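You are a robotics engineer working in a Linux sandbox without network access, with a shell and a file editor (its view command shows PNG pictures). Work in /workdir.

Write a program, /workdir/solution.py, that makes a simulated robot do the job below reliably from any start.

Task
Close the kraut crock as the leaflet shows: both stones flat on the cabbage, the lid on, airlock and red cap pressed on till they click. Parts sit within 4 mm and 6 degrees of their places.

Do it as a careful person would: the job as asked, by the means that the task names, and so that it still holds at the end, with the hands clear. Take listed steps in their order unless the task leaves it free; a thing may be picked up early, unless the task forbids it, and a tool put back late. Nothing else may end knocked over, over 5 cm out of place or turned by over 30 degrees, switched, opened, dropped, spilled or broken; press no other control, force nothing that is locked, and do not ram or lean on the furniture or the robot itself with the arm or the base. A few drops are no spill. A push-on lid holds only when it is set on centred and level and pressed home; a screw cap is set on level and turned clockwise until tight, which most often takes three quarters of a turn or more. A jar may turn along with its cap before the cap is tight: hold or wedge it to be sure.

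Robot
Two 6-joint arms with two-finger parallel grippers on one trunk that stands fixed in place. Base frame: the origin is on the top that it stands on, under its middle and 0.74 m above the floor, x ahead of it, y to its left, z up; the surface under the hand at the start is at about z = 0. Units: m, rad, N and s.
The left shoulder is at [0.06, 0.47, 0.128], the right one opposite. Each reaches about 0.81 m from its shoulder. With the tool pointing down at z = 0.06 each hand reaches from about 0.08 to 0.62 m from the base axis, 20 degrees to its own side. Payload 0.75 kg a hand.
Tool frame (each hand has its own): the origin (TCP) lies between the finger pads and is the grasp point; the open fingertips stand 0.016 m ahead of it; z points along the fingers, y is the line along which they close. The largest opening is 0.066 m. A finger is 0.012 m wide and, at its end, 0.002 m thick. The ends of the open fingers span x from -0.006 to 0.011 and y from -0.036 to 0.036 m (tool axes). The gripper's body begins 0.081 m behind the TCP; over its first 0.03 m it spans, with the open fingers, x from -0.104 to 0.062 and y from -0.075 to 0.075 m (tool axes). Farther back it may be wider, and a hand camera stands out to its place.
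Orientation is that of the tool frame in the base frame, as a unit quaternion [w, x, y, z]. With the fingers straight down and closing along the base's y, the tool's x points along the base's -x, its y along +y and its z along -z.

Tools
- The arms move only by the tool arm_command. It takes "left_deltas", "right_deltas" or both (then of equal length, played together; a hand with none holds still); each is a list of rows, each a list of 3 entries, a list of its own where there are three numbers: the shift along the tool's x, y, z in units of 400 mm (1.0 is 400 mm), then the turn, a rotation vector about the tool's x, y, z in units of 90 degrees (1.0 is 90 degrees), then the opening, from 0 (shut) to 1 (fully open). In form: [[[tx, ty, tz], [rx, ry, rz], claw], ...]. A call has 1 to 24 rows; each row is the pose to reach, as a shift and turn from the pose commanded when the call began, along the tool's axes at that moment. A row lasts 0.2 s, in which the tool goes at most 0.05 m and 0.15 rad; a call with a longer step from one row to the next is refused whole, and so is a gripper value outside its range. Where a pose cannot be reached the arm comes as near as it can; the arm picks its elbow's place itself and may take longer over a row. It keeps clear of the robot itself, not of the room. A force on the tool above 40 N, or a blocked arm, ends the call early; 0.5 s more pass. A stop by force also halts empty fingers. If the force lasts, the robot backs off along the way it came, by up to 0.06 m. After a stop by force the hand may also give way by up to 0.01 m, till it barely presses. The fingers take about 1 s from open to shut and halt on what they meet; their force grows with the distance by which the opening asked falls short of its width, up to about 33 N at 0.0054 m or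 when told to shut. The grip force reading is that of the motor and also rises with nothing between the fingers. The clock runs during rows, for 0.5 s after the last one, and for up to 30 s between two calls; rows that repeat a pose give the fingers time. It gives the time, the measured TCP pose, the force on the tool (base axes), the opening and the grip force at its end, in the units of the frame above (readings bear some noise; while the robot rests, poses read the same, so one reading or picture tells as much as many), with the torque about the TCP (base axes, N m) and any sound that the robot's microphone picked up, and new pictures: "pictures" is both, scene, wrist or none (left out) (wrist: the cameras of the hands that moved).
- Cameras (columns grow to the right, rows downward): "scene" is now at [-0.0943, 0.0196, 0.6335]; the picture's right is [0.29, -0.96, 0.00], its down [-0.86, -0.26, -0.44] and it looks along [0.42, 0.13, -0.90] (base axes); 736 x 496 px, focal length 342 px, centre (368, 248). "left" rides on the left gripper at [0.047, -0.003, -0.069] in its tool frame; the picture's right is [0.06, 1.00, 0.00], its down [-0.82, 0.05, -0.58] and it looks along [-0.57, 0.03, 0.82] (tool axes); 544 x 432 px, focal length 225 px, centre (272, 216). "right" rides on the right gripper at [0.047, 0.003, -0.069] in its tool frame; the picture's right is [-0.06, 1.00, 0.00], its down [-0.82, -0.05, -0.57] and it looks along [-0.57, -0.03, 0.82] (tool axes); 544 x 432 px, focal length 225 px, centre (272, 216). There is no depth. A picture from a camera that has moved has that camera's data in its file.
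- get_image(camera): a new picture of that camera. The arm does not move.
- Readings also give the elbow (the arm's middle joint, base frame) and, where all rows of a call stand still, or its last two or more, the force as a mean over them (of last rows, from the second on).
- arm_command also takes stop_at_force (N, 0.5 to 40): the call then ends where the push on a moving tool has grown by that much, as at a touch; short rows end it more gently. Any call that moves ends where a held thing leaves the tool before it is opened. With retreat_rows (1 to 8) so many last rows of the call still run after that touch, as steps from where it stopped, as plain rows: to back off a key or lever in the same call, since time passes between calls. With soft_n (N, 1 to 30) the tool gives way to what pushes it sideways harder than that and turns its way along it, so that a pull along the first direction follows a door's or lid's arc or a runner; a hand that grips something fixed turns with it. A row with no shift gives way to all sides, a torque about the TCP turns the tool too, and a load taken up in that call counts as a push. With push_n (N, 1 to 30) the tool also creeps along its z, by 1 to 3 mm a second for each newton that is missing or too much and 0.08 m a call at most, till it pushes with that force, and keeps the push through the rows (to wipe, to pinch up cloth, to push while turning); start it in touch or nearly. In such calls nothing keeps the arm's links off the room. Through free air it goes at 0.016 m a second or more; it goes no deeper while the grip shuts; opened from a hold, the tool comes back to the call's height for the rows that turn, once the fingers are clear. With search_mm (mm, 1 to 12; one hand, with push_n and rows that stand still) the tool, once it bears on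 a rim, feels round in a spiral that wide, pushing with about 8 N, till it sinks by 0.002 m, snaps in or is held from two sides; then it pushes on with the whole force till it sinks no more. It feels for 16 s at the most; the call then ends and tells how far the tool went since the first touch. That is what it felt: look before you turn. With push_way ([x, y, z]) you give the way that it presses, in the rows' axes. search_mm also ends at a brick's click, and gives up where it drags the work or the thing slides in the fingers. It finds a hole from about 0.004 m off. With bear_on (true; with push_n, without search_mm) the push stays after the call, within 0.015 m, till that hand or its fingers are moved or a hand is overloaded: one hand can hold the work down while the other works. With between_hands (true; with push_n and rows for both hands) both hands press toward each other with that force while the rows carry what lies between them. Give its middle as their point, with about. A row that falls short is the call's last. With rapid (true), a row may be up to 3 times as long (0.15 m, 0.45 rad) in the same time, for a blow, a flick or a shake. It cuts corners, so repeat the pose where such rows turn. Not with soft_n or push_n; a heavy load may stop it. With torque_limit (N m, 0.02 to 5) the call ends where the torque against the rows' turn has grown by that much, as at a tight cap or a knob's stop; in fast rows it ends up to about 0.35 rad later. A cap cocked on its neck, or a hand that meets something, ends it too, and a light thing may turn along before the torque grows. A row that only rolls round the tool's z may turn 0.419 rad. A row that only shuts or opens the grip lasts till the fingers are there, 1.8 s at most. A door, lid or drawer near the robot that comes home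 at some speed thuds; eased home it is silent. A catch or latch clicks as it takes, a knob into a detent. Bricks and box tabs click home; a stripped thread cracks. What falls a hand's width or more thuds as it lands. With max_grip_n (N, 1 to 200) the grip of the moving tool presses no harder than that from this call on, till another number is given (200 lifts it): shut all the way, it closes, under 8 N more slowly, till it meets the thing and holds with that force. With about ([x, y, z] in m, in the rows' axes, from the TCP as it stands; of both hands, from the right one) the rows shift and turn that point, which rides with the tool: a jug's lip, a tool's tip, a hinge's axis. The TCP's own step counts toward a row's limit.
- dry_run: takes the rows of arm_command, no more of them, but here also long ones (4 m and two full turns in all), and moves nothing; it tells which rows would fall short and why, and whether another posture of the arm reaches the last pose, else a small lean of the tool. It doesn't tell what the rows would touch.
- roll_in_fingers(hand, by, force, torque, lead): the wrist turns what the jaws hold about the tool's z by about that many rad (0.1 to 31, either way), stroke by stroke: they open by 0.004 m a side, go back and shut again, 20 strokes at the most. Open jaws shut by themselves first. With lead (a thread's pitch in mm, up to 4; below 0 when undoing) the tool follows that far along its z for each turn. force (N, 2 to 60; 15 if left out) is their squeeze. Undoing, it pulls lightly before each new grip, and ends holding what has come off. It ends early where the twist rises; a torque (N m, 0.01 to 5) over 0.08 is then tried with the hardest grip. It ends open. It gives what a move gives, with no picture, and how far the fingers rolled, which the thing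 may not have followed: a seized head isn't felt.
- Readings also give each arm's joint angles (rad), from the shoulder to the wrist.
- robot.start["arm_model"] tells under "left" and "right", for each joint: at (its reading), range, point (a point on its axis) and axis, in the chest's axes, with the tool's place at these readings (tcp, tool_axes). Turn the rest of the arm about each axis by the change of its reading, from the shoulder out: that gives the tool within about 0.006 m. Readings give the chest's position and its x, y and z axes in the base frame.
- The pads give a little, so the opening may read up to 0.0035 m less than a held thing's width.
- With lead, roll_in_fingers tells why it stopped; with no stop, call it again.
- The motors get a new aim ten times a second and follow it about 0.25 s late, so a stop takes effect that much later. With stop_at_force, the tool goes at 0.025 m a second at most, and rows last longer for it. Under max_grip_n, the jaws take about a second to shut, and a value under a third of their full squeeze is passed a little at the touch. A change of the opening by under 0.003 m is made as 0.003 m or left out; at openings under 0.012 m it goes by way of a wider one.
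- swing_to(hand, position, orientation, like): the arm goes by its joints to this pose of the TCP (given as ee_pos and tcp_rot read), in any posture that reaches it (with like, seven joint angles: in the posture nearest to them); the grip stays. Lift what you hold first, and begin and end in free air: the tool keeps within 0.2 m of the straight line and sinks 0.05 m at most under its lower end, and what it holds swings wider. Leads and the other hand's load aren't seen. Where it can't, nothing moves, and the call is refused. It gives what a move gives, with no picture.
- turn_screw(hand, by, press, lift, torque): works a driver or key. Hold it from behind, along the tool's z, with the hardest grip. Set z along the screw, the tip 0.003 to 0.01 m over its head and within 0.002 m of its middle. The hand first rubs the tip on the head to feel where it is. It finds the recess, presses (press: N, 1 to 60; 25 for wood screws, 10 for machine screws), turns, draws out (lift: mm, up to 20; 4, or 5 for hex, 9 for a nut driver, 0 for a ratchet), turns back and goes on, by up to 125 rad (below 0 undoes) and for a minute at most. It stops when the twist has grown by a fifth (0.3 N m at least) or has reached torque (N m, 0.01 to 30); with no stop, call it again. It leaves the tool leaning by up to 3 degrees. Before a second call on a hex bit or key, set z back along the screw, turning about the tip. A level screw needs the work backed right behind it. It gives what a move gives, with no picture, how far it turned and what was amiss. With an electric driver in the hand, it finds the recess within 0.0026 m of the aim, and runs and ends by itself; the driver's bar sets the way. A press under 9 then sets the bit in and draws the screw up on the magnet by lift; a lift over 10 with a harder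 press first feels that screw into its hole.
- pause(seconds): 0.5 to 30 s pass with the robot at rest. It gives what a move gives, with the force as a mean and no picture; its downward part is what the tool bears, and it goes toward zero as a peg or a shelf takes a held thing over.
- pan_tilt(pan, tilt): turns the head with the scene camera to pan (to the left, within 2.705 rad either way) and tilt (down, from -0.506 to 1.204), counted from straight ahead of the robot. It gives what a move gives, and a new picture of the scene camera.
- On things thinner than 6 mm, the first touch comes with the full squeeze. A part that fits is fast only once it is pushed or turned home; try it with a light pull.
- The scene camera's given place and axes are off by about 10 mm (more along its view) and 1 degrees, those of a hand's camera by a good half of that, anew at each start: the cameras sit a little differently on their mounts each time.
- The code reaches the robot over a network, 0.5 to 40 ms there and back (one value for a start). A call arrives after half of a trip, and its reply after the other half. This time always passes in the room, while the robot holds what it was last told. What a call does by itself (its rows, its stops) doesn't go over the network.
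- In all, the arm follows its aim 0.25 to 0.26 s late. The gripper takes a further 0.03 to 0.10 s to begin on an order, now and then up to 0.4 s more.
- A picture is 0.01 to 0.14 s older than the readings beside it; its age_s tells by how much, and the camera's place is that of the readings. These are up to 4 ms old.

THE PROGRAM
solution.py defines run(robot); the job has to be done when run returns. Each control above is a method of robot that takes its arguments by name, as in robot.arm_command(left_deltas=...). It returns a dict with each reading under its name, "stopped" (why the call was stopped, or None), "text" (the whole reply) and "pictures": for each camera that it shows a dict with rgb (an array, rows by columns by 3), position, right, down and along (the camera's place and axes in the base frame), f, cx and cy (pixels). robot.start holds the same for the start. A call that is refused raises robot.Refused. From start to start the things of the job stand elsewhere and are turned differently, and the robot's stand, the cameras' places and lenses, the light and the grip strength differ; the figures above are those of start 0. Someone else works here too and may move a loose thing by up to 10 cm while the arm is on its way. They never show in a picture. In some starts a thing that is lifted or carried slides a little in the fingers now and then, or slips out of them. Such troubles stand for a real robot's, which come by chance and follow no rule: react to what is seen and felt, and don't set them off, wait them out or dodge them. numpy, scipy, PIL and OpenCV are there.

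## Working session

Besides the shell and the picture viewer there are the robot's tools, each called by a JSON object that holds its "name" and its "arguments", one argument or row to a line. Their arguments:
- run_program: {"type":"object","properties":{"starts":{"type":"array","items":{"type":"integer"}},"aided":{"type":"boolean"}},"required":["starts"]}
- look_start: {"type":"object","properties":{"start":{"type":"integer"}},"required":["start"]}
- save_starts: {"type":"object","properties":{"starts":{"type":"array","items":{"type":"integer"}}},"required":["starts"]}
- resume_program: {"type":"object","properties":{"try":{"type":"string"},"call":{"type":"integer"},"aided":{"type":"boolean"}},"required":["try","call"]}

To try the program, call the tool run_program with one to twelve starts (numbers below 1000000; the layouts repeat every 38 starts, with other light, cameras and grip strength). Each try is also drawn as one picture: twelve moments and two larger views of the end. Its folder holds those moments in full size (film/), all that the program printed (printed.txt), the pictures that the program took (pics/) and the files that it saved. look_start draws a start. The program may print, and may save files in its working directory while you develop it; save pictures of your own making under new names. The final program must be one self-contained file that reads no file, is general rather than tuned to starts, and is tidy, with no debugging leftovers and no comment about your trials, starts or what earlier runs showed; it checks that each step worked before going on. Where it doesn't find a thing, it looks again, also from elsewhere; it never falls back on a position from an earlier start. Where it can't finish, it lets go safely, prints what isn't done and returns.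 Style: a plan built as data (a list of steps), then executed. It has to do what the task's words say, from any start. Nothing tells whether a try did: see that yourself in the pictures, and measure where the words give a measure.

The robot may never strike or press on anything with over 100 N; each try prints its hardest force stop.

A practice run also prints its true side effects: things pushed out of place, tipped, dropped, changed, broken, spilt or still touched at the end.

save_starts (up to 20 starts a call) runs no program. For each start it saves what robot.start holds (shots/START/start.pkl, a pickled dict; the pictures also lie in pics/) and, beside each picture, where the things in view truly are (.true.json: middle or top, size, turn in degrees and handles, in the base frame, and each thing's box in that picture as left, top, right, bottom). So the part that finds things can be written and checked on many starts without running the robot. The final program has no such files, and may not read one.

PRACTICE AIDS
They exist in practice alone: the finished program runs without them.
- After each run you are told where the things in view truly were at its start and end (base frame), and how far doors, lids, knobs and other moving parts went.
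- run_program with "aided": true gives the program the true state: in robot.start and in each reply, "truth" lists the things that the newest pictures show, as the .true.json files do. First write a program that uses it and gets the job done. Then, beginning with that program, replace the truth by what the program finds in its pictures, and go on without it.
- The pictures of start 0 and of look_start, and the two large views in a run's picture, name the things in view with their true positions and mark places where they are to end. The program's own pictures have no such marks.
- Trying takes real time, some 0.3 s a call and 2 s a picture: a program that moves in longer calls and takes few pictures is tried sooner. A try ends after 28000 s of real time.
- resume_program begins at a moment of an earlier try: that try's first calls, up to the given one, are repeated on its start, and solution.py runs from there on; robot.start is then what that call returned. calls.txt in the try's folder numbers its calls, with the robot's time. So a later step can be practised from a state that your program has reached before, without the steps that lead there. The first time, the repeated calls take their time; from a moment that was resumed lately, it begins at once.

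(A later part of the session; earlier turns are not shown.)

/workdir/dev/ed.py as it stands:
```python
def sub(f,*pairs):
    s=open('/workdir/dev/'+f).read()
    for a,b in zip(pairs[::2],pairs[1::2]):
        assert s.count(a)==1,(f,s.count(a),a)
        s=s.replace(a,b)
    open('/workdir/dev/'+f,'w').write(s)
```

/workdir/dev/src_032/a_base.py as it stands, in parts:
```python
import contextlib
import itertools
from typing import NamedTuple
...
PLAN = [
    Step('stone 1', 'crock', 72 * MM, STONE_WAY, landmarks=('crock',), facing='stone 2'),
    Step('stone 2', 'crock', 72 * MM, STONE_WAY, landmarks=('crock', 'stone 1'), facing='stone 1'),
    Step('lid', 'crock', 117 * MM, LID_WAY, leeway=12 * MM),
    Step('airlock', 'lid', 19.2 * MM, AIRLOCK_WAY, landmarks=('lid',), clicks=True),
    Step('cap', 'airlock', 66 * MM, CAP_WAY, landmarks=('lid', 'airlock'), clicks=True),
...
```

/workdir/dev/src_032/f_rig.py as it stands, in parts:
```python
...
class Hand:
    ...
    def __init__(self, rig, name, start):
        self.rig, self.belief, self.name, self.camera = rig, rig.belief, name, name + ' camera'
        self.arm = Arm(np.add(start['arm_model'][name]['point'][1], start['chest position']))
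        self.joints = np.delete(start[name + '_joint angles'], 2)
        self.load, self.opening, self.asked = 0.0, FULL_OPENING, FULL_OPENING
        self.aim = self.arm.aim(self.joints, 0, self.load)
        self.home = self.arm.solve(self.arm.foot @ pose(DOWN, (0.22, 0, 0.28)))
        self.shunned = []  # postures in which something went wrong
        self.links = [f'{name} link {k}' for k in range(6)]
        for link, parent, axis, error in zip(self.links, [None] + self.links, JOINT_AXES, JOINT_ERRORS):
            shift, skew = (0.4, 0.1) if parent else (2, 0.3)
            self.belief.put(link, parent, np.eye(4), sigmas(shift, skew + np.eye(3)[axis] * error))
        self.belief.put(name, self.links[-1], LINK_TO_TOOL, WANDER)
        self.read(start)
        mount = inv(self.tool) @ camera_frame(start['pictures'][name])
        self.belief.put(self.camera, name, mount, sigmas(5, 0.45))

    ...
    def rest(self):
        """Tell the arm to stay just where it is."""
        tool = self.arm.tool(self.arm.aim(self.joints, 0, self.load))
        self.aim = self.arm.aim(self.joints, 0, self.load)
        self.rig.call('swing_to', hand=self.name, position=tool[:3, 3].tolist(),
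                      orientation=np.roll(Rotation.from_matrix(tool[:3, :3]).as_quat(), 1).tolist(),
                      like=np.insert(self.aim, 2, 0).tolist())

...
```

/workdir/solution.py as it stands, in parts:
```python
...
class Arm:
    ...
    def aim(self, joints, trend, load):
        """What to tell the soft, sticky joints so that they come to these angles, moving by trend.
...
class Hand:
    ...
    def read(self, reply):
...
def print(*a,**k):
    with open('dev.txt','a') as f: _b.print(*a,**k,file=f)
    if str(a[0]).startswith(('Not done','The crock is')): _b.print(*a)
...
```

```bash
cd /workdir/dev; cat src/b_shapes.py src/c_fit.py
```

```text
# ---------------------------------------------------------------- shapes of the parts

def stroke(start, end, count):
    """Points and directions along a straight edge."""
    share = (np.arange(count)[:, None] + 0.5) / count
    return start + share * (end - start), np.tile(unit(end - start), (count, 1))


def circle(radius, middle, spacing):
    """Points and directions along a level ring."""
    count = int(np.clip(2 * np.pi * radius / spacing, 14, 110))
    frames = spin(2, np.arange(count) * 2 * np.pi / count)
    return frames[..., 0] * radius + middle, frames[..., 1]


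def joined(pieces):
    return np.vstack([piece[0] for piece in pieces]), np.vstack([piece[1] for piece in pieces])


def box_distance(points, low, high):
    x, y, z = np.moveaxis(np.maximum(low - points, points - high), -1, 0)
    return np.maximum(np.maximum(x, y), z)


class Turned:
    """A body of revolution about z, from its (radius, height) profile in millimetres."""

    CELL, BORDER = 0.25 * MM, 400

    def __init__(self, profile, rings=(), walls=()):
        self.profile, self.rings, self.walls = np.array(profile, float) * MM, rings, walls
        cells = self.profile / self.CELL + [0, self.BORDER]
        body = np.zeros(cells.max(0).astype(int)[::-1] + self.BORDER, np.uint8)
        cv2.fillPoly(body, [np.round(cells * 16).astype(np.int32)], 1, shift=4)
        outside, inside = (cv2.distanceTransform(side, cv2.DIST_L2, 5) for side in (1 - body, body))
        self.grid = (outside - inside) * self.CELL

    def distance(self, points):
        x, y, z = np.moveaxis(points / self.CELL, -1, 0)
        row, column = z + self.BORDER + 0.5, np.sqrt(x * x + y * y) + 0.5
        near_row, near_column = np.clip(row, 0, self.grid.shape[0] - 1), np.minimum(column, self.grid.shape[1] - 1)
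        beyond = np.maximum(abs(row - near_row), column - near_column) * self.CELL
        return self.grid[near_row.astype(int), near_column.astype(int)] + beyond

    def edges(self, eye, spacing):
        pieces = [circle(radius, EZ * height, spacing) for radius, height in self.profile[self.rings]]
        for wall in self.walls:
            (r0, z0), (r1, z1) = self.profile[wall:wall + 2]
            cosine = (r0 + (r1 - r0) * (eye[2] - z0) / (z1 - z0)) / max(norm(eye[:2]), 1e-9)
            for side in (1, -1) if abs(cosine) < 1 else ():
                out = heading(bearing(eye) + side * np.arccos(cosine))
                count = int(np.clip(abs(z1 - z0) / spacing, 2, 30))
                pieces.append(stroke(out * r0 + EZ * z0, out * r1 + EZ * z1, count))
        return joined(pieces)


class Stone:
    """A half disc with a rounded handle; the origin is the middle of its circle, on its underside."""

    RADIUS, FLAT, THICK = 67.7 * MM, 2.2 * MM, 14 * MM
    HANDLE_LOW, HANDLE_HIGH = np.array([-21.8, 22.9, 10]) * MM, np.array([21.8, 37.1, 33.65]) * MM
    ROUNDING, SHADE = 3.6 * MM, 27 * DEG  # a rounded edge shows where it turns away from the eye or from the light

    def distance(self, points):
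        x, y, z = np.moveaxis(points, -1, 0)
        disc = np.max([np.hypot(x, y) - self.RADIUS, self.FLAT - y, -z, z - self.THICK], axis=0)
        core = np.clip(points, self.HANDLE_LOW + self.ROUNDING, self.HANDLE_HIGH - self.ROUNDING)
        return np.minimum(disc, np.linalg.norm(points - core, axis=-1) - self.ROUNDING)

    def edges(self, eye, spacing):
        first = np.arcsin(self.FLAT / self.RADIUS)
        corner = np.array([self.RADIUS * np.cos(first), self.FLAT, 0])
        angle = np.linspace(first + 0.04, np.pi - first - 0.04, int(np.clip(0.2 / spacing, 20, 70)))
        pieces = []
        for height in (0.9 * MM, self.THICK):
            ring = np.c_[np.cos(angle), np.sin(angle), 0 * angle]
            pieces.append((ring * self.RADIUS + EZ * height, np.cross(EZ, ring)))
            pieces.append(stroke(corner + EZ * height, corner * [-1, 1, 1] + EZ * height, len(angle) * 2 // 3))
        (x0, y0, _), (x1, y1, top) = self.HANDLE_LOW + self.ROUNDING, self.HANDLE_HIGH - self.ROUNDING
        core = np.array([(x0, y0, top), (x1, y0, top), (x1, y1, top), (x0, y1, top)])
        for start, end in zip(core, np.roll(core, 1, 0)):
            out = unit(np.cross(EZ, end - start))
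            slope = max(np.arctan2((start - eye) @ out, eye[2] - top), self.SHADE)
            bulge = self.ROUNDING * (out * np.cos(slope) + EZ * np.sin(slope))
            pieces.append(stroke(start + bulge, end + bulge, int(np.clip(norm(end - start) / spacing, 3, 12))))
        return joined(pieces)


class Slab:
    """A box with the origin in the middle of its underside, and rings (x, y, radius) on its top."""

    def __init__(self, size, rings):
        self.size, self.rings = np.array(size) * MM, np.array(rings) * MM
        self.corners = self.size * [(-0.5, -0.5, 1), (0.5, -0.5, 1), (0.5, 0.5, 1), (-0.5, 0.5, 1)]

    def distance(self, points):
        return box_distance(points, self.corners[0] * [1, 1, 0], self.corners[2])

    def edges(self, eye, spacing):
        pieces = [circle(radius, (x, y, self.size[2]), spacing) for x, y, radius in self.rings]
        for start, end in zip(self.corners, np.roll(self.corners, 1, 0)):
            pieces.append(stroke(start, end, int(np.clip(norm(end - start) / spacing, 6, 30))))
        return joined(pieces)


class Fingers:
    """The outline of both fingers at one opening, in the tool's frame."""

    TIP_NEAR, TIP_FAR = np.array([7.83, 0, 16]) * MM, np.array([-2.13, 0, 16]) * MM
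    BACK_START, BACK_END = np.array([7.83, 1.59, 16]) * MM, np.array([14.02, 15.4, -15]) * MM
    PAD_END = np.array([-22.24, 5.56, -40]) * MM

    def __init__(self, opening):
        self.opening = opening

    def on(self, side, point):
        return (point + EY * self.opening / 2) * [1, side, 1]

    def distance(self, points):
        return np.ones(points.shape[:-1])

    def edges(self, eye, spacing):
        lines = ((self.BACK_START, self.BACK_END, 24), (self.TIP_NEAR, self.TIP_FAR, 8),
                 (self.TIP_FAR, self.PAD_END, 28))
        pieces = [stroke(self.on(side, a), self.on(side, b), count) for a, b, count in lines for side in (1, -1)]
        return joined([(points[1:-1], ways[1:-1]) for points, ways in pieces])

    def shadow(self, sight, tool):
        """The part of the picture that the fingers hide; tool is their frame as the camera has it."""
        mask = np.zeros(sight.rgb.shape[:2], np.uint8)
        knee = self.BACK_START + 1.6 * (self.BACK_END - self.BACK_START)
        heel = self.TIP_FAR + 1.35 * (self.PAD_END - self.TIP_FAR)
        for side in (1, -1):
            corners = [knee + EY * 0.1, knee, self.BACK_START, self.TIP_NEAR, self.TIP_FAR, heel, heel + EY * 0.1]
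            outline = sight.pixels(apply(tool, [self.on(side, corner) for corner in corners]))
            cv2.fillPoly(mask, [np.round(outline).astype(np.int32)], 1)
        return cv2.dilate(mask, np.ones((11, 11), np.uint8)) > 0


def hull(shape):
    """Points round the outside of a shape, down to its underside."""
    points = shape.edges(EZ, 0.03)[0]
    return np.vstack([points, points * [1, 1, 0]])


CROCK = Turned([(0, 0), (75, 0), (79, 5.6), (79, 122.8), (77.05, 125), (72.9, 125), (71.05, 122.8), (70.4, 72),
                (0, 72)],
               rings=[2, 3, 4, 5, 6, 7], walls=[2])
LID = Turned([(0, 0), (69, 0), (69, 8), (79, 8), (79, 11), (76.1, 15), (19.7, 21), (19.75, 35.9), (17.8, 37.8),
              (10.35, 37.8), (10.35, 39), (6.3, 39), (4.7, 37.5), (4.7, 20), (0, 20)],
             rings=[4, 5, 6, 7, 8, 10, 11, 12], walls=[6])
AIRLOCK = Turned([(0, 0), (3.45, 0), (4.47, 3.2), (4.47, 19.6), (10.8, 19.6), (16, 24.5), (16, 48.65), (16, 50.1),
                  (16, 76), (0, 76)], rings=[1, 4, 5, 6, 7, 8], walls=[1, 2, 4, 5, 7])
CAP = Turned([(0, 0), (19.5, 0), (19.5, 13.2), (18.3, 14), (0, 14)], rings=[1, 2], walls=[1])
CAP_HOLLOW = Turned([(0, 0), (19.5, 0), (19.5, 14), (16.4, 14), (16.4, 4), (0, 4)], rings=[3, 4])  # upside down
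STONE = Stone()
BLOCK = Slab((70, 60, 28), rings=[(0, 0, 5)])
LEAFLET = Slab((420, 300, 2), rings=[(126, -83.5, 52), (126, -83.5, 12.5)])

ARM_FOOT = Turned([(0, 0), (112, 0), (112, 12), (80, 12), (80, 90), (55, 160), (0, 160)], rings=[2, 4, 5])
# The robot refuses to take a hand into these zones round the feet of its arms and its mast.
ARM_FOOT_ZONE = Turned([(0, 0), (115, 0), (115, 67), (110, 78), (99, 83), (0, 83)])
MAST_FOOT_ZONE = Turned([(0, 0), (49, 0), (49, 46), (44, 57), (33, 62), (0, 62)])


# ---------------------------------------------------------------- fitting a shape to a picture

RAY_STEPS = np.r_[np.geomspace(0.6, 8, 10), np.arange(10, 260, 3.0)] * MM
WAYS = 8


def camera_frame(picture):
    left, _, right = np.linalg.svd(np.array([picture['right'], picture['down'], picture['along']]).T)
    return pose(left @ right, picture['position'])


def sample(image, pixels):
    pixels = pixels.astype(np.float32)
    return cv2.remap(image, pixels[..., 0], pixels[..., 1], cv2.INTER_LINEAR, borderMode=cv2.BORDER_REPLICATE)


class Sight:
    """One picture with its lens, its edges and the part of it that is hidden."""

    def __init__(self, picture, hand=None, darks_only=False):
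        self.rgb, self.hand, self.camera = np.asarray(picture['rgb']), hand, (hand or 'scene') + ' camera'
        self.focal, self.middle = picture['f'], np.array([picture['cx'], picture['cy']]) - 0.5
        self.told = camera_frame(picture)
        self.smooth = cv2.GaussianBlur(self.rgb.astype(np.float32), (0, 0), 0.7)
        red, green, blue = cv2.split(self.smooth)
        grey = (red + green + blue) / 3
        self.level = cv2.GaussianBlur(grey, (0, 0), 4) + 40
        self.tone = np.dstack([grey, 1.2 * (red - green), green - blue])
        if darks_only:
            self.tone = np.dstack([0.3 * np.clip(red, 45, 190), 0 * red, 0 * red])
        self.hidden = np.zeros(grey.shape, bool)
        self._ridges = {}

    def pixels(self, points):
        return self.middle + self.focal * points[..., :2] / np.maximum(points[..., 2:], 1e-3)

    def shows(self, pixels):
        rows, columns = self.hidden.shape
        inside = ((pixels > 3) & (pixels < [columns - 4, rows - 4])).all(-1)
        inside[inside] = ~self.hidden[pixels[inside][:, 1].astype(int), pixels[inside][:, 0].astype(int)]
        return inside

    def silhouettes(self, clouds):
        """The part of the picture that lies within any of these clouds of points (camera frame)."""
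        mask = np.zeros(self.hidden.shape, np.uint8)
        for points in clouds:
            corners = self.pixels(points[points[:, 2] > 0.02]).round().astype(np.int32)
            if len(corners):
                cv2.fillConvexPoly(mask, cv2.convexHull(corners), 1)
        return mask > 0

    def _thin_edges(self):
        gx, gy = (cv2.Sobel(self.tone, -1, *order, scale=1 / 8) for order in ((1, 0), (0, 1)))
        xx, yy, xy = (cv2.GaussianBlur(product.sum(2), (0, 0), 0.6) for product in (gx * gx, gy * gy, gx * gy))
        angle = 0.5 * np.arctan2(2 * xy, xx - yy)
        strength = np.sqrt(np.hypot(xx - yy, 2 * xy))
        grid = np.dstack(np.meshgrid(np.arange(angle.shape[1]), np.arange(angle.shape[0])))
        across = np.dstack([np.cos(angle), np.sin(angle)])
        crest = strength >= np.maximum(sample(strength, grid + across), sample(strength, grid - across))
        weight = crest * np.tanh(np.maximum(strength / self.level - 0.01, 0) / 0.05)
        return [(weight * np.maximum(np.cos(2 * (angle - way * np.pi / WAYS)), 0) ** 6).astype(np.float32)
                for way in range(WAYS)]

    def on_edges(self, pixels, normals, blur):
        """How near an edge with this normal lies to each pixel, from 0 to 1."""
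        if 0 not in self._ridges:
            self._ridges[0] = self._thin_edges()
        if blur not in self._ridges:
            maps = np.tanh([cv2.GaussianBlur(thin, (0, 0), blur) * np.float32(3 * blur) for thin in self._ridges[0]])
            maps[:, self.hidden] = maps[:, [0, -1]] = maps[:, :, [0, -1]] = 0.25
            self._ridges[blur] = maps
        column, row = np.moveaxis(np.clip(pixels + 0.5, 0, np.array(self.hidden.shape[::-1]) - 1).astype(int), -1, 0)
        way = np.round(np.arctan2(normals[..., 1], normals[..., 0]) * WAYS / np.pi).astype(int) % WAYS
        return self._ridges[blur][way, row, column]

    def nearest_edges(self, pixels, normals, reach):
        """For each point, the offset along its normal to the edge there, and how clear that edge is."""
        steps = np.arange(-reach - 1, reach + 1.01, 0.5)
        line = pixels[:, None] + normals[:, None] * steps[None, :, None]
        along = (normals[:, ::-1] * [-1.5, 1.5])[:, None]
        tones = sum(sample(self.tone, line + side * along) for side in (-1, 0, 1)) / 3
        slope = np.linalg.norm(tones[:, 2:] - tones[:, :-2], axis=2) / sample(self.level, pixels[:, None])
        peak = (slope[:, 1:-1] > slope[:, :-2]) & (slope[:, 1:-1] >= slope[:, 2:])
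        merit = peak * np.tanh(slope[:, 1:-1] / 0.1) * np.exp(-(steps[2:-2] / reach) ** 2)
        best = merit.argmax(1)
        before, top, after = (slope[np.arange(len(best)), best + k] for k in range(3))
        offset = steps[best + 2] + 0.25 * np.clip((before - after) / (before - 2 * top + after - 1e-9), -1, 1)
        return offset, peak.any(1) * np.clip((top - 0.012) / 0.04, 0, 1)


def unscreened(points, screens):
    """Which points (camera frame) no screen hides; screens are (shape, frame) pairs."""
    length = np.linalg.norm(points, axis=1, keepdims=True)
    rays = points[:, None] * (1 - np.minimum(RAY_STEPS / length, 1))[..., None]
    clear = np.ones(len(points), bool)
    for shape, frame in screens:
        clear &= shape.distance(apply(inv(frame), rays)).min(1) > -0.3 * MM
    return clear


class Outline:
    """The edge points of a shape that a camera can see, and how a twist of the shape moves them."""

    def __init__(self, sight, shape, frame, screens, margin=0):
        points, ways = shape.edges(inv(frame)[:3, 3], 5 * max(frame[2, 3], 0.07) / sight.focal)
        points, ways = apply(frame, points), ways @ frame[:3, :3].T
        pixels = sight.pixels(points)
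        facing = unscreened(points, [(shape, frame)])
        keep = (abs(pixels - sight.middle) < sight.middle + margin).all(1) if margin else sight.shows(pixels)
        keep &= facing & (points[:, 2] > 0.02)
        keep[keep] = unscreened(points[keep], screens)
        self.points, self.pixels, self.share = points[keep], pixels[keep], keep.sum() / max(facing.sum(), 1)
        self.normals = unit(sight.pixels(self.points + 1e-4 * ways[keep]) - self.pixels)[:, ::-1] * [1, -1]
        self.levers = self.points - frame[:3, 3]
        depth = self.points[:, 2:]
        slant = -(self.normals * self.points[:, :2]).sum(1, keepdims=True) / depth
        push = np.hstack([self.normals, slant]) * sight.focal / depth
        self.jacobian = np.hstack([push, np.cross(self.levers, push)])

    def scores(self, sight, twists, blur):
        pick = slice(None, None, 1 + len(self.points) // 160)
        moves = np.concatenate([np.broadcast_to(np.eye(3)[:, None], (3, len(self.points[pick]), 3)),
                                np.cross(np.eye(3)[:, None], self.levers[pick])]).reshape(6, -1)
        points = self.points[pick] + (twists @ moves).reshape(len(twists), -1, 3)
        return sight.on_edges(sight.pixels(points), self.normals[pick], blur).mean(1)


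class Match(NamedTuple):
    frame: np.ndarray
    share: float = 0.0  # how much of the outline is in view
    quality: float = 0.0  # how much of that lies on edges
    information: np.ndarray = None  # what the edges tell about a twist of the frame
    pull: np.ndarray = None
    bias: np.ndarray = None  # the covariance of the error that blur and shading add


def root(covariance):
    values, vectors = np.linalg.eigh(covariance)
    return vectors * np.sqrt(np.maximum(values, 0))


def polish(sight, shape, frame, guess, stiffness, screens):
    for reach in (3, 2, 1.5, 1.5):
        outline = Outline(sight, shape, frame, screens)
        if len(outline.points) < 12:
            return Match(frame)
        offset, clarity = sight.nearest_edges(outline.pixels, outline.normals, reach)
        trust = 1 / (0.35 ** 2 * max(1, len(offset) / 40))
        step = np.zeros(6)
        for scale in (reach, reach / 1.5, reach / 2, reach / 2):
            weight = clarity * trust / (1 + ((offset - outline.jacobian @ step) / scale) ** 2) ** 2
            information = outline.jacobian.T @ (outline.jacobian * weight[:, None])
            pull = outline.jacobian.T @ (weight * offset)
            step = np.linalg.solve(information + stiffness, pull + stiffness @ twist_between(frame, guess))
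        frame = nudged(frame, step)
    quality = np.mean(np.sqrt(clarity) * np.exp(-((offset - outline.jacobian @ step) / 0.9) ** 2))
    pixel, size = frame[2, 3] / sight.focal, norm(outline.points.std(0))
    ray = np.r_[frame[:3, 3] * 0.25 * pixel / size, 0, 0, 0]
    bias = np.diag(np.repeat([0.1 * MM + 0.25 * pixel, 0.1 * DEG + 0.3 * pixel / size], 3) ** 2) + np.outer(ray, ray)
    return Match(frame, outline.share, quality, information, pull - information @ step, bias)


def fit(sight, shape, guess, spread, screens=()):
    """The frame of the shape (camera axes) near guess, whose twist has the covariance spread."""
    random = np.random.default_rng(0)
    spread = spread + np.diag([(0.1 * MM) ** 2] * 3 + [(0.05 * DEG) ** 2] * 3)
    stiffness = np.linalg.inv(spread)
    outline = Outline(sight, shape, guess, screens, margin=15)
    if len(outline.points) < 12:
        return Match(guess)
    motion = outline.jacobian.T @ outline.jacobian / len(outline.points)
    play = np.sqrt(np.trace(motion @ spread))
    blurs = [blur for blur in (6, 4, 2.5, 1.5) if blur < play / 1.5] + [1]

    def merit(twists, blur):
        return outline.scores(sight, twists, blur) - 0.006 * ((twists @ stiffness) * twists).sum(1)

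    twists = random.normal(size=(int(np.clip(400 * play, 400, 6000)), 6)) @ root(spread).T * 1.3
    twists = twists[np.argsort(-np.hstack([merit(batch, blurs[0]) for batch in np.array_split(twists, 8)]))]
    seeds = []
    while len(seeds) < 10 and len(twists):
        seeds.append(twists[0])
        apart = twists - twists[0]
        twists = twists[((apart @ motion) * apart).sum(1) > (1.2 * blurs[0]) ** 2]
    seeds = np.array(seeds)
    for blur in np.repeat(blurs, 3):
        steps = random.normal(size=(80, 6)) @ root(np.linalg.inv(2 * stiffness + 5 * motion / blur ** 2)).T
        trials = seeds[:, None] + steps * np.linspace(0, 1.5, 80)[:, None]
        merits = merit(trials.reshape(-1, 6), blur).reshape(len(seeds), -1)
        seeds = trials[np.arange(len(seeds)), merits.argmax(1)]
    matches = [polish(sight, shape, nudged(guess, seed), guess, stiffness, screens)
               for seed in seeds[np.argsort(-merits.max(1))[:3]]]

    def worth(match):
        twist = twist_between(guess, match.frame)
        return match.quality - 0.004 * twist @ stiffness @ twist

    return max(matches, key=worth)
```

```bash
cd /workdir/dev; cat ed.py; cat > e.py <<'EOF'
from ed import sub
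sub('src/f_rig.py', '''        tool = self.arm.tool(self.arm.aim(self.joints, 0, self.load))
        self.aim = self.arm.aim(self.joints, 0, self.load)
''', '''        self.aim = self.arm.aim(self.joints, 0, self.load)
        tool = self.arm.tool(self.aim)
''')
sub('src/a_base.py', '''import contextlib
''', '''"""Close the kraut crock: both stones on the cabbage, the lid on, airlock and cap pressed on till they click.

PLAN lists the steps and Job carries them out. The parts are found by fitting their shapes to the pictures; the same
fits tell how far the arms and cameras lie from their readings.
"""
import contextlib
''')
EOF
python e.py; ./build.sh; cd ..; awk 'length>120' solution.py; python -m pyflakes solution.py 2>&1 | head; python -m pycodestyle --max-line-length=120 solution.py 2>&1 | head; wc solution.py; grep -n -B3 '^# -----' solution.py | head -60
```

```text
def sub(f,*pairs):
    s=open('/workdir/dev/'+f).read()
    for a,b in zip(pairs[::2],pairs[1::2]):
        assert s.count(a)==1,(f,s.count(a),a)
        s=s.replace(a,b)
    open('/workdir/dev/'+f,'w').write(s)
python3.13: No module named pyflakes
python3.13: No module named pycodestyle
 1720 10341 87609 solution.py
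17-MM = 0.001
18-
19-
20:# ---------------------------------------------------------------- the plan
--
45-]
46-
47-
48:# ---------------------------------------------------------------- geometry
--
116-    return float(np.arctan2(vector[1], vector[0]))
117-
118-
119:# ---------------------------------------------------------------- shapes of the parts
--
281-MAST_FOOT_ZONE = Turned([(0, 0), (49, 0), (49, 46), (44, 57), (33, 62), (0, 62)])
282-
283-
284:# ---------------------------------------------------------------- fitting a shape to a picture
--
481-    return max(matches, key=worth)
482-
483-
484:# ---------------------------------------------------------------- kinematics of an arm
--
572-        return np.concatenate([apply(frames[link], balls[:, :3]) for link, balls in groups], axis=-2)
573-
574-
575:# ---------------------------------------------------------------- what is known of where things are
--
668-        self.covariance = (self.covariance + self.covariance.T) / 2
669-
670-
671:# ---------------------------------------------------------------- the robot: hands and cameras
--
866-        return sight
867-
868-
869:# ---------------------------------------------------------------- the things on the table
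--
948-}
949-
950-
951:# ---------------------------------------------------------------- finding a thing anywhere on the table
--
1016-    return pose(turns, middle + twists[:, :3])
1017-
1018-
1019:# ---------------------------------------------------------------- keeping track of the things
--
1154-                self.detect_at_crock(sight, step)
1155-
1156-
1157:# ---------------------------------------------------------------- choosing grips and ways
--
1332-                self.costs[seat], self.first[seat], self.stops[seat] = costs[seat], (take + lay).argmin(), spot
1333-
1334-
1335:# ---------------------------------------------------------------- the job
```

```bash
cd /workdir; python - <<'EOF'
import ast,re,collections
s=open('solution.py').read()
t=ast.parse(s)
names=set()
for n in ast.walk(t):
    if isinstance(n,(ast.FunctionDef,ast.ClassDef)): names.add(n.name)
    if isinstance(n,ast.Name) and isinstance(n.ctx,ast.Store): names.add(n.id)
    if isinstance(n,ast.Attribute) and isinstance(n.ctx,ast.Store): names.add(n.attr)
    if isinstance(n,ast.arg): names.add(n.arg)
words=collections.Counter(re.findall(r'\w+',s))
print([n for n in names if words[n]<2])
# unused locals
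for f in ast.walk(t):
    if isinstance(f,ast.FunctionDef):
        st={n.id for n in ast.walk(f) if isinstance(n,ast.Name) and isinstance(n.ctx,ast.Store)}|{a.arg for a in f.args.args}
        ld={n.id for n in ast.walk(f) if isinstance(n,ast.Name) and isinstance(n.ctx,ast.Load)}
        u=st-ld-{'_','self'}
        if u: print(f.name,u)
EOF
cp solution.py dev/solution_033.py; cp -r dev/src dev/src_033
```

```text
['run']
edges {'eye'}
edges {'eye', 'spacing'}
```

{"name": "run_program", "arguments": {
  "starts": [4000,4001,4002,4003,4004,4005,4006,4007,4008,4009,4010,4011]
}}

```text
start 4000: the program ran to its end; ended at 539 s after 578 calls; force stops 0; side effects: none; picture: runs/033_start4000/film.png
truly, at the start (base frame, m): kraut crock middle [0.272, -0.054, 0.063], turned -174.0 degrees; weight stone middle [0.433, 0.142, 0.017], turned -15.0 degrees; weight stone middle [0.257, 0.291, 0.017], turned -53.0 degrees; crock lid middle [0.423, -0.263, 0.02], turned -106.0 degrees; airlock middle [0.158, -0.228, 0.016], turned -125.0 degrees; airlock cap middle [0.083, -0.251, 0.007], turned 82.0 degrees; drilled block middle [0.312, -0.431, 0.014], turned -90.0 degrees; kraut crock leaflet middle [0.657, -0.102, 0.133], turned -95.0 degrees
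truly, at the end (base frame, m): kraut crock middle [0.272, -0.054, 0.063], turned -174.0 degrees; crock lid middle [0.273, -0.054, 0.137], turned 136.0 degrees; airlock middle [0.273, -0.054, 0.174], turned 75.0 degrees; airlock cap middle [0.273, -0.054, 0.209], turned -121.0 degrees; drilled block middle [0.312, -0.431, 0.014], turned -90.0 degrees
stone 1: the stone 1 is not seen where it should be
stone 1: the left hand was stopped: stopped in row 5 (left hand): the held thing left the tool; the commanded pose is now the measured one
cap: the cap is not seen where it should be
The crock is closed.

start 4001: the program ran to its end; ended at 310 s after 292 calls; force stops 0; side effects: none; picture: runs/033_start4001/film.png
truly, at the start (base frame, m): kraut crock middle [0.349, 0.144, 0.063], turned 179.0 degrees; weight stone middle [0.354, 0.417, 0.017], turned 85.0 degrees; weight stone middle [0.122, 0.285, 0.017], turned -137.0 degrees; crock lid middle [0.306, -0.108, 0.02], turned -77.0 degrees; airlock middle [0.142, 0.021, 0.016], turned -28.0 degrees; airlock cap middle [0.122, -0.193, 0.007], turned 48.0 degrees; drilled block middle [0.319, -0.249, 0.014], turned -87.0 degrees
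truly, at the end (base frame, m): kraut crock middle [0.349, 0.144, 0.063], turned 179.0 degrees; crock lid middle [0.347, 0.144, 0.137], turned -107.0 degrees; airlock middle [0.347, 0.144, 0.174], turned -10.0 degrees; airlock cap middle [0.347, 0.144, 0.209], turned 109.0 degrees; drilled block middle [0.319, -0.249, 0.014], turned -87.0 degrees
airlock: the airlock is not seen where it should be
The crock is closed.

start 4002: the program ran to its end; ended at 286 s after 264 calls; force stops 0; side effects: none; picture: runs/033_start4002/film.png
truly, at the start (base frame, m): kraut crock middle [0.395, 0.047, 0.063], turned -107.0 degrees; weight stone middle [0.284, 0.278, 0.017], turned -5.0 degrees; weight stone middle [0.371, 0.443, 0.017], turned -138.0 degrees; crock lid middle [0.325, -0.156, 0.02], turned -82.0 degrees; airlock middle [0.297, -0.418, 0.016], turned 169.0 degrees; airlock cap middle [0.173, -0.066, 0.007], turned 15.0 degrees; drilled block middle [0.283, -0.298, 0.014], turned -93.0 degrees; kraut crock leaflet middle [0.633, -0.075, 0.133], turned -103.0 degrees
truly, at the end (base frame, m): kraut crock middle [0.395, 0.047, 0.063], turned -107.0 degrees; crock lid middle [0.394, 0.048, 0.137], turned -172.0 degrees; airlock middle [0.394, 0.048, 0.174], turned -166.0 degrees; airlock cap middle [0.394, 0.048, 0.209], turned 16.0 degrees; drilled block middle [0.283, -0.298, 0.014], turned -93.0 degrees
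The crock is closed.

start 4003: the program ran to its end; ended at 291 s after 216 calls; force stops 0; side effects: none; picture: runs/033_start4003/film.png
truly, at the start (base frame, m): kraut crock middle [0.204, 0.035, 0.063], turned -172.0 degrees; weight stone middle [0.116, 0.25, 0.017], turned -123.0 degrees; weight stone middle [0.297, 0.468, 0.017], turned 146.0 degrees; crock lid middle [0.404, 0.025, 0.02], turned -91.0 degrees; airlock middle [0.467, -0.351, 0.016], turned -130.0 degrees; airlock cap middle [0.255, -0.107, 0.007], turned 39.0 degrees; drilled block middle [0.379, -0.292, 0.014], turned -123.0 degrees; kraut crock leaflet middle [0.608, 0.216, 0.133], turned -92.0 degrees
truly, at the end (base frame, m): kraut crock middle [0.204, 0.035, 0.063], turned -172.0 degrees; crock lid middle [0.204, 0.033, 0.137], turned -150.0 degrees; airlock middle [0.204, 0.033, 0.174], turned -42.0 degrees; airlock cap middle [0.204, 0.033, 0.209], turned -35.0 degrees; drilled block middle [0.379, -0.292, 0.014], turned -123.0 degrees
The crock is closed.

start 4004: the program ran to its end; ended at 362 s after 315 calls; force stops 0; side effects: none; picture: runs/033_start4004/film.png
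truly, at the start (base frame, m): kraut crock middle [0.334, -0.109, 0.063], turned -158.0 degrees; weight stone middle [0.15, 0.105, 0.017], turned -56.0 degrees; weight stone middle [0.197, 0.33, 0.017], turned -24.0 degrees; crock lid middle [0.117, -0.274, 0.02], turned 18.0 degrees; airlock middle [0.256, -0.297, 0.016], turned -91.0 degrees; airlock cap middle [0.471, -0.31, 0.007], turned 119.0 degrees; kraut crock leaflet middle [0.581, 0.077, 0.133], turned -68.0 degrees; drilled block middle [0.345, -0.418, 0.014], turned -84.0 degrees
truly, at the end (base frame, m): kraut crock middle [0.334, -0.109, 0.063], turned -158.0 degrees; crock lid middle [0.333, -0.11, 0.137], turned 123.0 degrees; airlock middle [0.333, -0.11, 0.174], turned 160.0 degrees; airlock cap middle [0.333, -0.11, 0.209], turned 178.0 degrees; drilled block middle [0.345, -0.418, 0.014], turned -84.0 degrees
The crock is closed.

start 4005: the program ran to its end; ended at 392 s after 1382 calls; force stops 0; side effects: none; picture: runs/033_start4005/film.png
truly, at the start (base frame, m): kraut crock middle [0.25, -0.065, 0.063], turned -136.0 degrees; weight stone middle [0.194, 0.158, 0.017], turned 108.0 degrees; weight stone middle [0.432, 0.306, 0.017], turned -42.0 degrees; crock lid middle [0.323, -0.299, 0.02], turned -75.0 degrees; airlock middle [0.32, -0.538, 0.016], turned -12.0 degrees; airlock cap middle [0.208, -0.576, 0.007], turned -30.0 degrees; kraut crock leaflet middle [0.596, -0.223, 0.133], turned -90.0 degrees; drilled block middle [0.254, -0.455, 0.014], turned -94.0 degrees
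truly, at the end (base frame, m): kraut crock middle [0.25, -0.065, 0.063], turned -136.0 degrees; weight stone middle [0.214, -0.064, 0.089], turned 90.0 degrees; weight stone middle [0.286, -0.063, 0.089], turned -90.0 degrees; crock lid middle [0.25, -0.066, 0.137], turned 90.0 degrees; airlock middle [0.25, -0.066, 0.174], turned 91.0 degrees; airlock cap middle [0.25, -0.066, 0.209], turned -112.0 degrees; drilled block middle [0.254, -0.455, 0.014], turned -94.0 degrees; kraut crock leaflet middle [0.596, -0.223, 0.133], turned -90.0 degrees
airlock: the right hand was stopped: stopped in row 9 (right hand): the held thing left the tool; the commanded pose is now the measured one
cap: the right hand was stopped: stopped in row 6 (right hand): the held thing left the tool; the commanded pose is now the measured one
The crock is closed.

start 4006: the program ran to its end; ended at 393 s after 954 calls; force stops 0; side effects: none; picture: runs/033_start4006/film.png
truly, at the start (base frame, m): kraut crock middle [0.29, -0.077, 0.063], turned -82.0 degrees; weight stone middle [0.248, 0.113, 0.017], turned 115.0 degrees; weight stone middle [0.182, 0.33, 0.017], turned -66.0 degrees; crock lid middle [0.304, -0.286, 0.02], turned -82.0 degrees; airlock middle [0.423, -0.411, 0.016], turned 159.0 degrees; airlock cap middle [0.174, -0.377, 0.007], turned -133.0 degrees; drilled block middle [0.325, -0.437, 0.014], turned -85.0 degrees; kraut crock leaflet middle [0.605, -0.092, 0.133], turned -74.0 degrees
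truly, at the end (base frame, m): kraut crock middle [0.29, -0.077, 0.063], turned -82.0 degrees; weight stone middle [0.316, -0.05, 0.089], turned -46.0 degrees; weight stone middle [0.264, -0.101, 0.089], turned 135.0 degrees; crock lid middle [0.29, -0.079, 0.137], turned -172.0 degrees; airlock middle [0.29, -0.079, 0.174], turned -61.0 degrees; airlock cap middle [0.29, -0.079, 0.209], turned 62.0 degrees; drilled block middle [0.325, -0.437, 0.014], turned -85.0 degrees
cap: the cap does not sit right
The crock is closed.

start 4007: the program ran to its end; ended at 275 s after 214 calls; force stops 0; side effects: none; picture: runs/033_start4007/film.png
truly, at the start (base frame, m): kraut crock middle [0.388, 0.009, 0.063], turned 97.0 degrees; weight stone middle [0.186, 0.087, 0.017], turned -82.0 degrees; weight stone middle [0.079, 0.285, 0.017], turned -30.0 degrees; crock lid middle [0.401, -0.214, 0.02], turned -18.0 degrees; airlock middle [0.349, -0.481, 0.016], turned -28.0 degrees; airlock cap middle [0.188, -0.101, 0.007], turned -57.0 degrees; drilled block middle [0.366, -0.393, 0.014], turned -84.0 degrees; kraut crock leaflet middle [0.622, -0.108, 0.133], turned -80.0 degrees
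truly, at the end (base frame, m): kraut crock middle [0.388, 0.009, 0.063], turned 97.0 degrees; crock lid middle [0.387, 0.011, 0.137], turned -122.0 degrees; airlock middle [0.387, 0.011, 0.174], turned -180.0 degrees; airlock cap middle [0.387, 0.011, 0.209], turned -72.0 degrees; drilled block middle [0.366, -0.393, 0.014], turned -84.0 degrees
The crock is closed.

start 4008: the program ran to its end; ended at 294 s after 247 calls; force stops 0; side effects: none; picture: runs/033_start4008/film.png
truly, at the start (base frame, m): kraut crock middle [0.338, -0.002, 0.063], turned -105.0 degrees; weight stone middle [0.121, 0.049, 0.017], turned 104.0 degrees; weight stone middle [0.218, 0.354, 0.017], turned 67.0 degrees; crock lid middle [0.163, -0.274, 0.02], turned -103.0 degrees; airlock middle [0.474, -0.358, 0.016], turned 92.0 degrees; airlock cap middle [0.338, -0.187, 0.007], turned -140.0 degrees; kraut crock leaflet middle [0.616, 0.087, 0.133], turned -88.0 degrees; drilled block middle [0.324, -0.376, 0.014], turned -86.0 degrees
truly, at the end (base frame, m): kraut crock middle [0.338, -0.002, 0.063], turned -105.0 degrees; weight stone middle [0.308, -0.02, 0.089], turned 120.0 degrees; weight stone middle [0.368, 0.015, 0.089], turned -60.0 degrees; crock lid middle [0.337, -0.003, 0.137], turned 1.0 degrees; airlock middle [0.337, -0.003, 0.174], turned -180.0 degrees; airlock cap middle [0.337, -0.003, 0.209], turned 130.0 degrees; drilled block middle [0.324, -0.376, 0.014], turned -86.0 degrees
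stone 2: the stone 2 is not seen where it should be
The crock is closed.

start 4009: the program ran to its end; ended at 336 s after 1013 calls; force stops 0; side effects: none; picture: runs/033_start4009/film.png
truly, at the start (base frame, m): kraut crock middle [0.277, 0.081, 0.063], turned 156.0 degrees; weight stone middle [0.31, 0.301, 0.017], turned 134.0 degrees; weight stone middle [0.288, 0.559, 0.017], turned 48.0 degrees; crock lid middle [0.214, -0.123, 0.02], turned -95.0 degrees; airlock middle [0.223, -0.366, 0.016], turned 165.0 degrees; airlock cap middle [0.139, -0.324, 0.007], turned -107.0 degrees; drilled block middle [0.302, -0.279, 0.014], turned -92.0 degrees; kraut crock leaflet middle [0.625, -0.017, 0.133], turned -79.0 degrees
truly, at the end (base frame, m): kraut crock middle [0.277, 0.081, 0.063], turned 156.0 degrees; crock lid middle [0.277, 0.08, 0.137], turned -19.0 degrees; airlock middle [0.277, 0.08, 0.174], turned -75.0 degrees; airlock cap middle [0.277, 0.08, 0.209], turned 114.0 degrees; drilled block middle [0.302, -0.279, 0.014], turned -92.0 degrees
The crock is closed.

start 4010: the program ran to its end; ended at 349 s after 445 calls; force stops 0; side effects: none; picture: runs/033_start4010/film.png
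truly, at the start (base frame, m): kraut crock middle [0.297, -0.066, 0.063], turned 41.0 degrees; weight stone middle [0.342, 0.179, 0.017], turned -75.0 degrees; weight stone middle [0.158, 0.269, 0.017], turned -32.0 degrees; crock lid middle [0.293, -0.303, 0.02], turned -93.0 degrees; airlock middle [0.104, -0.183, 0.016], turned 39.0 degrees; airlock cap middle [0.067, -0.342, 0.007], turned 33.0 degrees; kraut crock leaflet middle [0.56, -0.007, 0.133], turned -74.0 degrees; drilled block middle [0.31, -0.458, 0.014], turned -86.0 degrees
truly, at the end (base frame, m): kraut crock middle [0.297, -0.066, 0.063], turned 41.0 degrees; weight stone middle [0.319, -0.042, 0.089], turned -44.0 degrees; weight stone middle [0.272, -0.091, 0.089], turned 135.0 degrees; crock lid middle [0.297, -0.068, 0.137], turned 11.0 degrees; airlock middle [0.297, -0.068, 0.174], turned -59.0 degrees; airlock cap middle [0.297, -0.068, 0.209], turned 151.0 degrees; drilled block middle [0.31, -0.458, 0.014], turned -86.0 degrees
The crock is closed.

start 4011: the program ran to its end; ended at 323 s after 272 calls; force stops 0; side effects: none; picture: runs/033_start4011/film.png
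truly, at the start (base frame, m): kraut crock middle [0.289, -0.096, 0.063], turned -8.0 degrees; weight stone middle [0.24, 0.077, 0.017], turned -174.0 degrees; weight stone middle [0.187, 0.344, 0.017], turned -137.0 degrees; crock lid middle [0.335, -0.338, 0.02], turned -179.0 degrees; airlock middle [0.021, -0.153, 0.016], turned 119.0 degrees; airlock cap middle [0.388, -0.48, 0.007], turned 160.0 degrees; kraut crock leaflet middle [0.537, -0.141, 0.133], turned -87.0 degrees; drilled block middle [0.256, -0.478, 0.014], turned -88.0 degrees
truly, at the end (base frame, m): kraut crock middle [0.289, -0.096, 0.063], turned -8.0 degrees; weight stone middle [0.254, -0.096, 0.089], turned 91.0 degrees; crock lid middle [0.29, -0.097, 0.137], turned 71.0 degrees; airlock middle [0.29, -0.097, 0.174], turned -45.0 degrees; airlock cap middle [0.29, -0.097, 0.209], turned 122.0 degrees; drilled block middle [0.256, -0.478, 0.014], turned -88.0 degrees; kraut crock leaflet middle [0.537, -0.141, 0.133], turned -87.0 degrees
lid: the lid is not seen where it should be
The crock is closed.
```

View /workdir/runs/033_start4000/film.png

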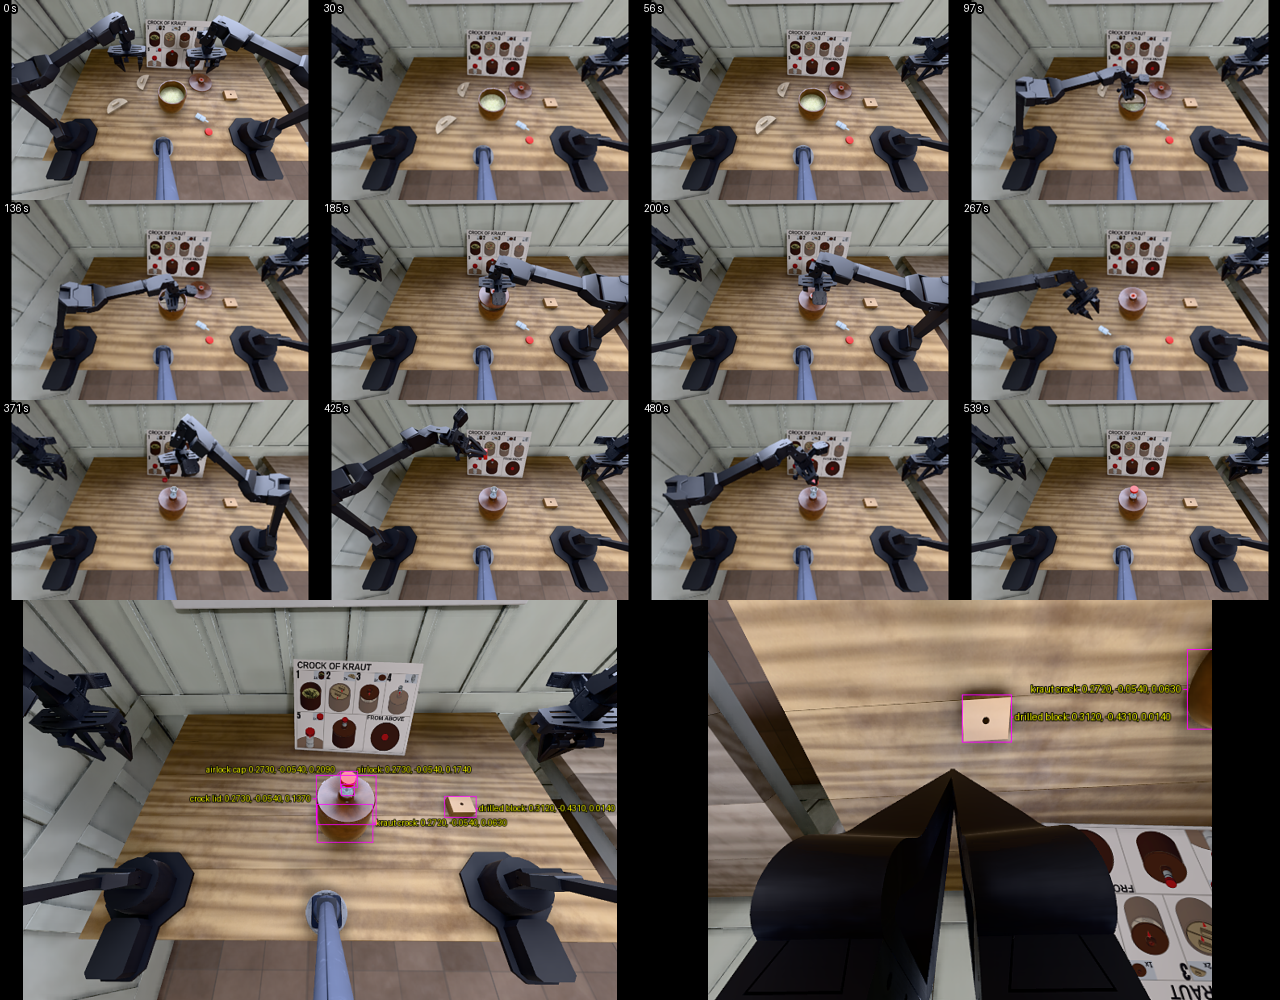

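```bash
cd /workdir; ls runs/033_start4000 | head; ls runs/033_start4000/pics | head -20; ls runs/033_start4000/pics | wc -l; sed -n 1,12p runs/033_start4000/calls.txt | cut -c1-200; cat dev/replay.py; cat dev/stones.py; for r in runs/033_*; do echo $r $(grep -c snap $r/calls.txt) $(grep -c thud $r/calls.txt) $(grep -c dry_run $r/calls.txt); done
```

```text
calls.txt
film
film.png
pics
printed.txt
solution.py
000_left.json
000_left.png
000_right.json
000_right.png
000_scene.json
000_scene.png
001_left.json
001_left.png
003_right.json
003_right.png
006_scene.json
006_scene.png
007_scene.json
007_scene.png
009_left.json
009_left.png
012_left.json
012_left.png
014_left.json
014_left.png
250
1 0.0 s get_image
2 4.0 s arm_command
3 4.0 s get_image
4 7.6 s arm_command
5 8.7 s pan_tilt
6 13.4 s get_image
7 17.1 s arm_command
8 17.1 s get_image
9 19.5 s arm_command
10 19.5 s get_image
11 21.7 s arm_command
12 21.7 s get_image
from load import *
import resource
class Replay:
    class Refused(Exception): pass
    def __init__(s,run):
        s.it=s.gen(run); s.start=next(s.it)[2]; s.n=0
    def gen(s,run):
        for f in sorted(glob.glob(f'/workdir/runs/{run}/log*.pkl')):
            f=open(f,'rb')
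            while True:
                try: n,k,r=pickle.load(f)
                except EOFError: break
                r['pictures']={c:{**p,'rgb':cv2.imdecode(p['rgb'],1)} for c,p in r['pictures'].items()}
                yield n,k,r
    def dry_run(s,**k): return {'text':'every row'}
    def __getattr__(s,name):
        def f(**k):
            n,k0,r=next(s.it); s.n+=1
            assert n==name,(s.n,n,name)
            t=time.process_time()
            if t-T[0]>8: print('  #%d'%s.n,name,'cpu %.1f'%(t-T[0]),'MB',resource.getrusage(0).ru_maxrss//1024)
            T[0]=t
            return r
        return f
T=[time.process_time()]
if __name__=='__main__':
    run(Replay(sys.argv[1])); print('peak MB',resource.getrusage(0).ru_maxrss//1024,'cpu',time.process_time())
# true end placement from aided logs
import glob,pickle,sys,numpy as np
np.set_printoptions(precision=1,suppress=True)
def last(d):
    T={}
    for f in sorted(glob.glob(d+'/log*.pkl')):
        f=open(f,'rb')
        while True:
            try: n,k,r=pickle.load(f)
            except EOFError: break
            t=r.get('truth') or []
            S=[x for x in t if x['name']=='weight stone']; C=[x for x in t if x['name']=='kraut crock']; L=[x for x in t if x['name']=='crock lid']
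            if len(S)==2 and C: T['s']=S,C[0]
            if L and C: T['l']=L[0],C[0]
    return T
for d in sorted(glob.glob(f'/workdir/runs/{sys.argv[1]}_*')):
    T=last(d); S,C=T['s']; o=d.split('/')[-1]
    for s in S:
        y=np.radians(s['yaw']); R=np.array([[np.cos(y),-np.sin(y)],[np.sin(y),np.cos(y)]])
        e=R.T@(np.array(s['centre'][:2])-C['centre'][:2])*1e3-[0,35]
        o+=' | %s z%d t%d'%(e,s['centre'][2]*1e3,s['tilt'])
    L,C=T['l']
    print(o,'dyaw %d'%((S[0]['yaw']-S[1]['yaw'])%360-180),'| lid',(np.array(L['centre'])-C['centre'])*1e3,L['tilt'])
runs/033_start4000 0 0 250
runs/033_start4001 0 0 107
runs/033_start4002 0 0 86
runs/033_start4003 0 0 45
runs/033_start4004 0 0 110
runs/033_start4005 0 0 1143
runs/033_start4006 0 0 736
runs/033_start4007 0 0 56
runs/033_start4008 0 0 71
runs/033_start4009 0 0 816
runs/033_start4010 0 0 238
runs/033_start4011 0 0 84
```

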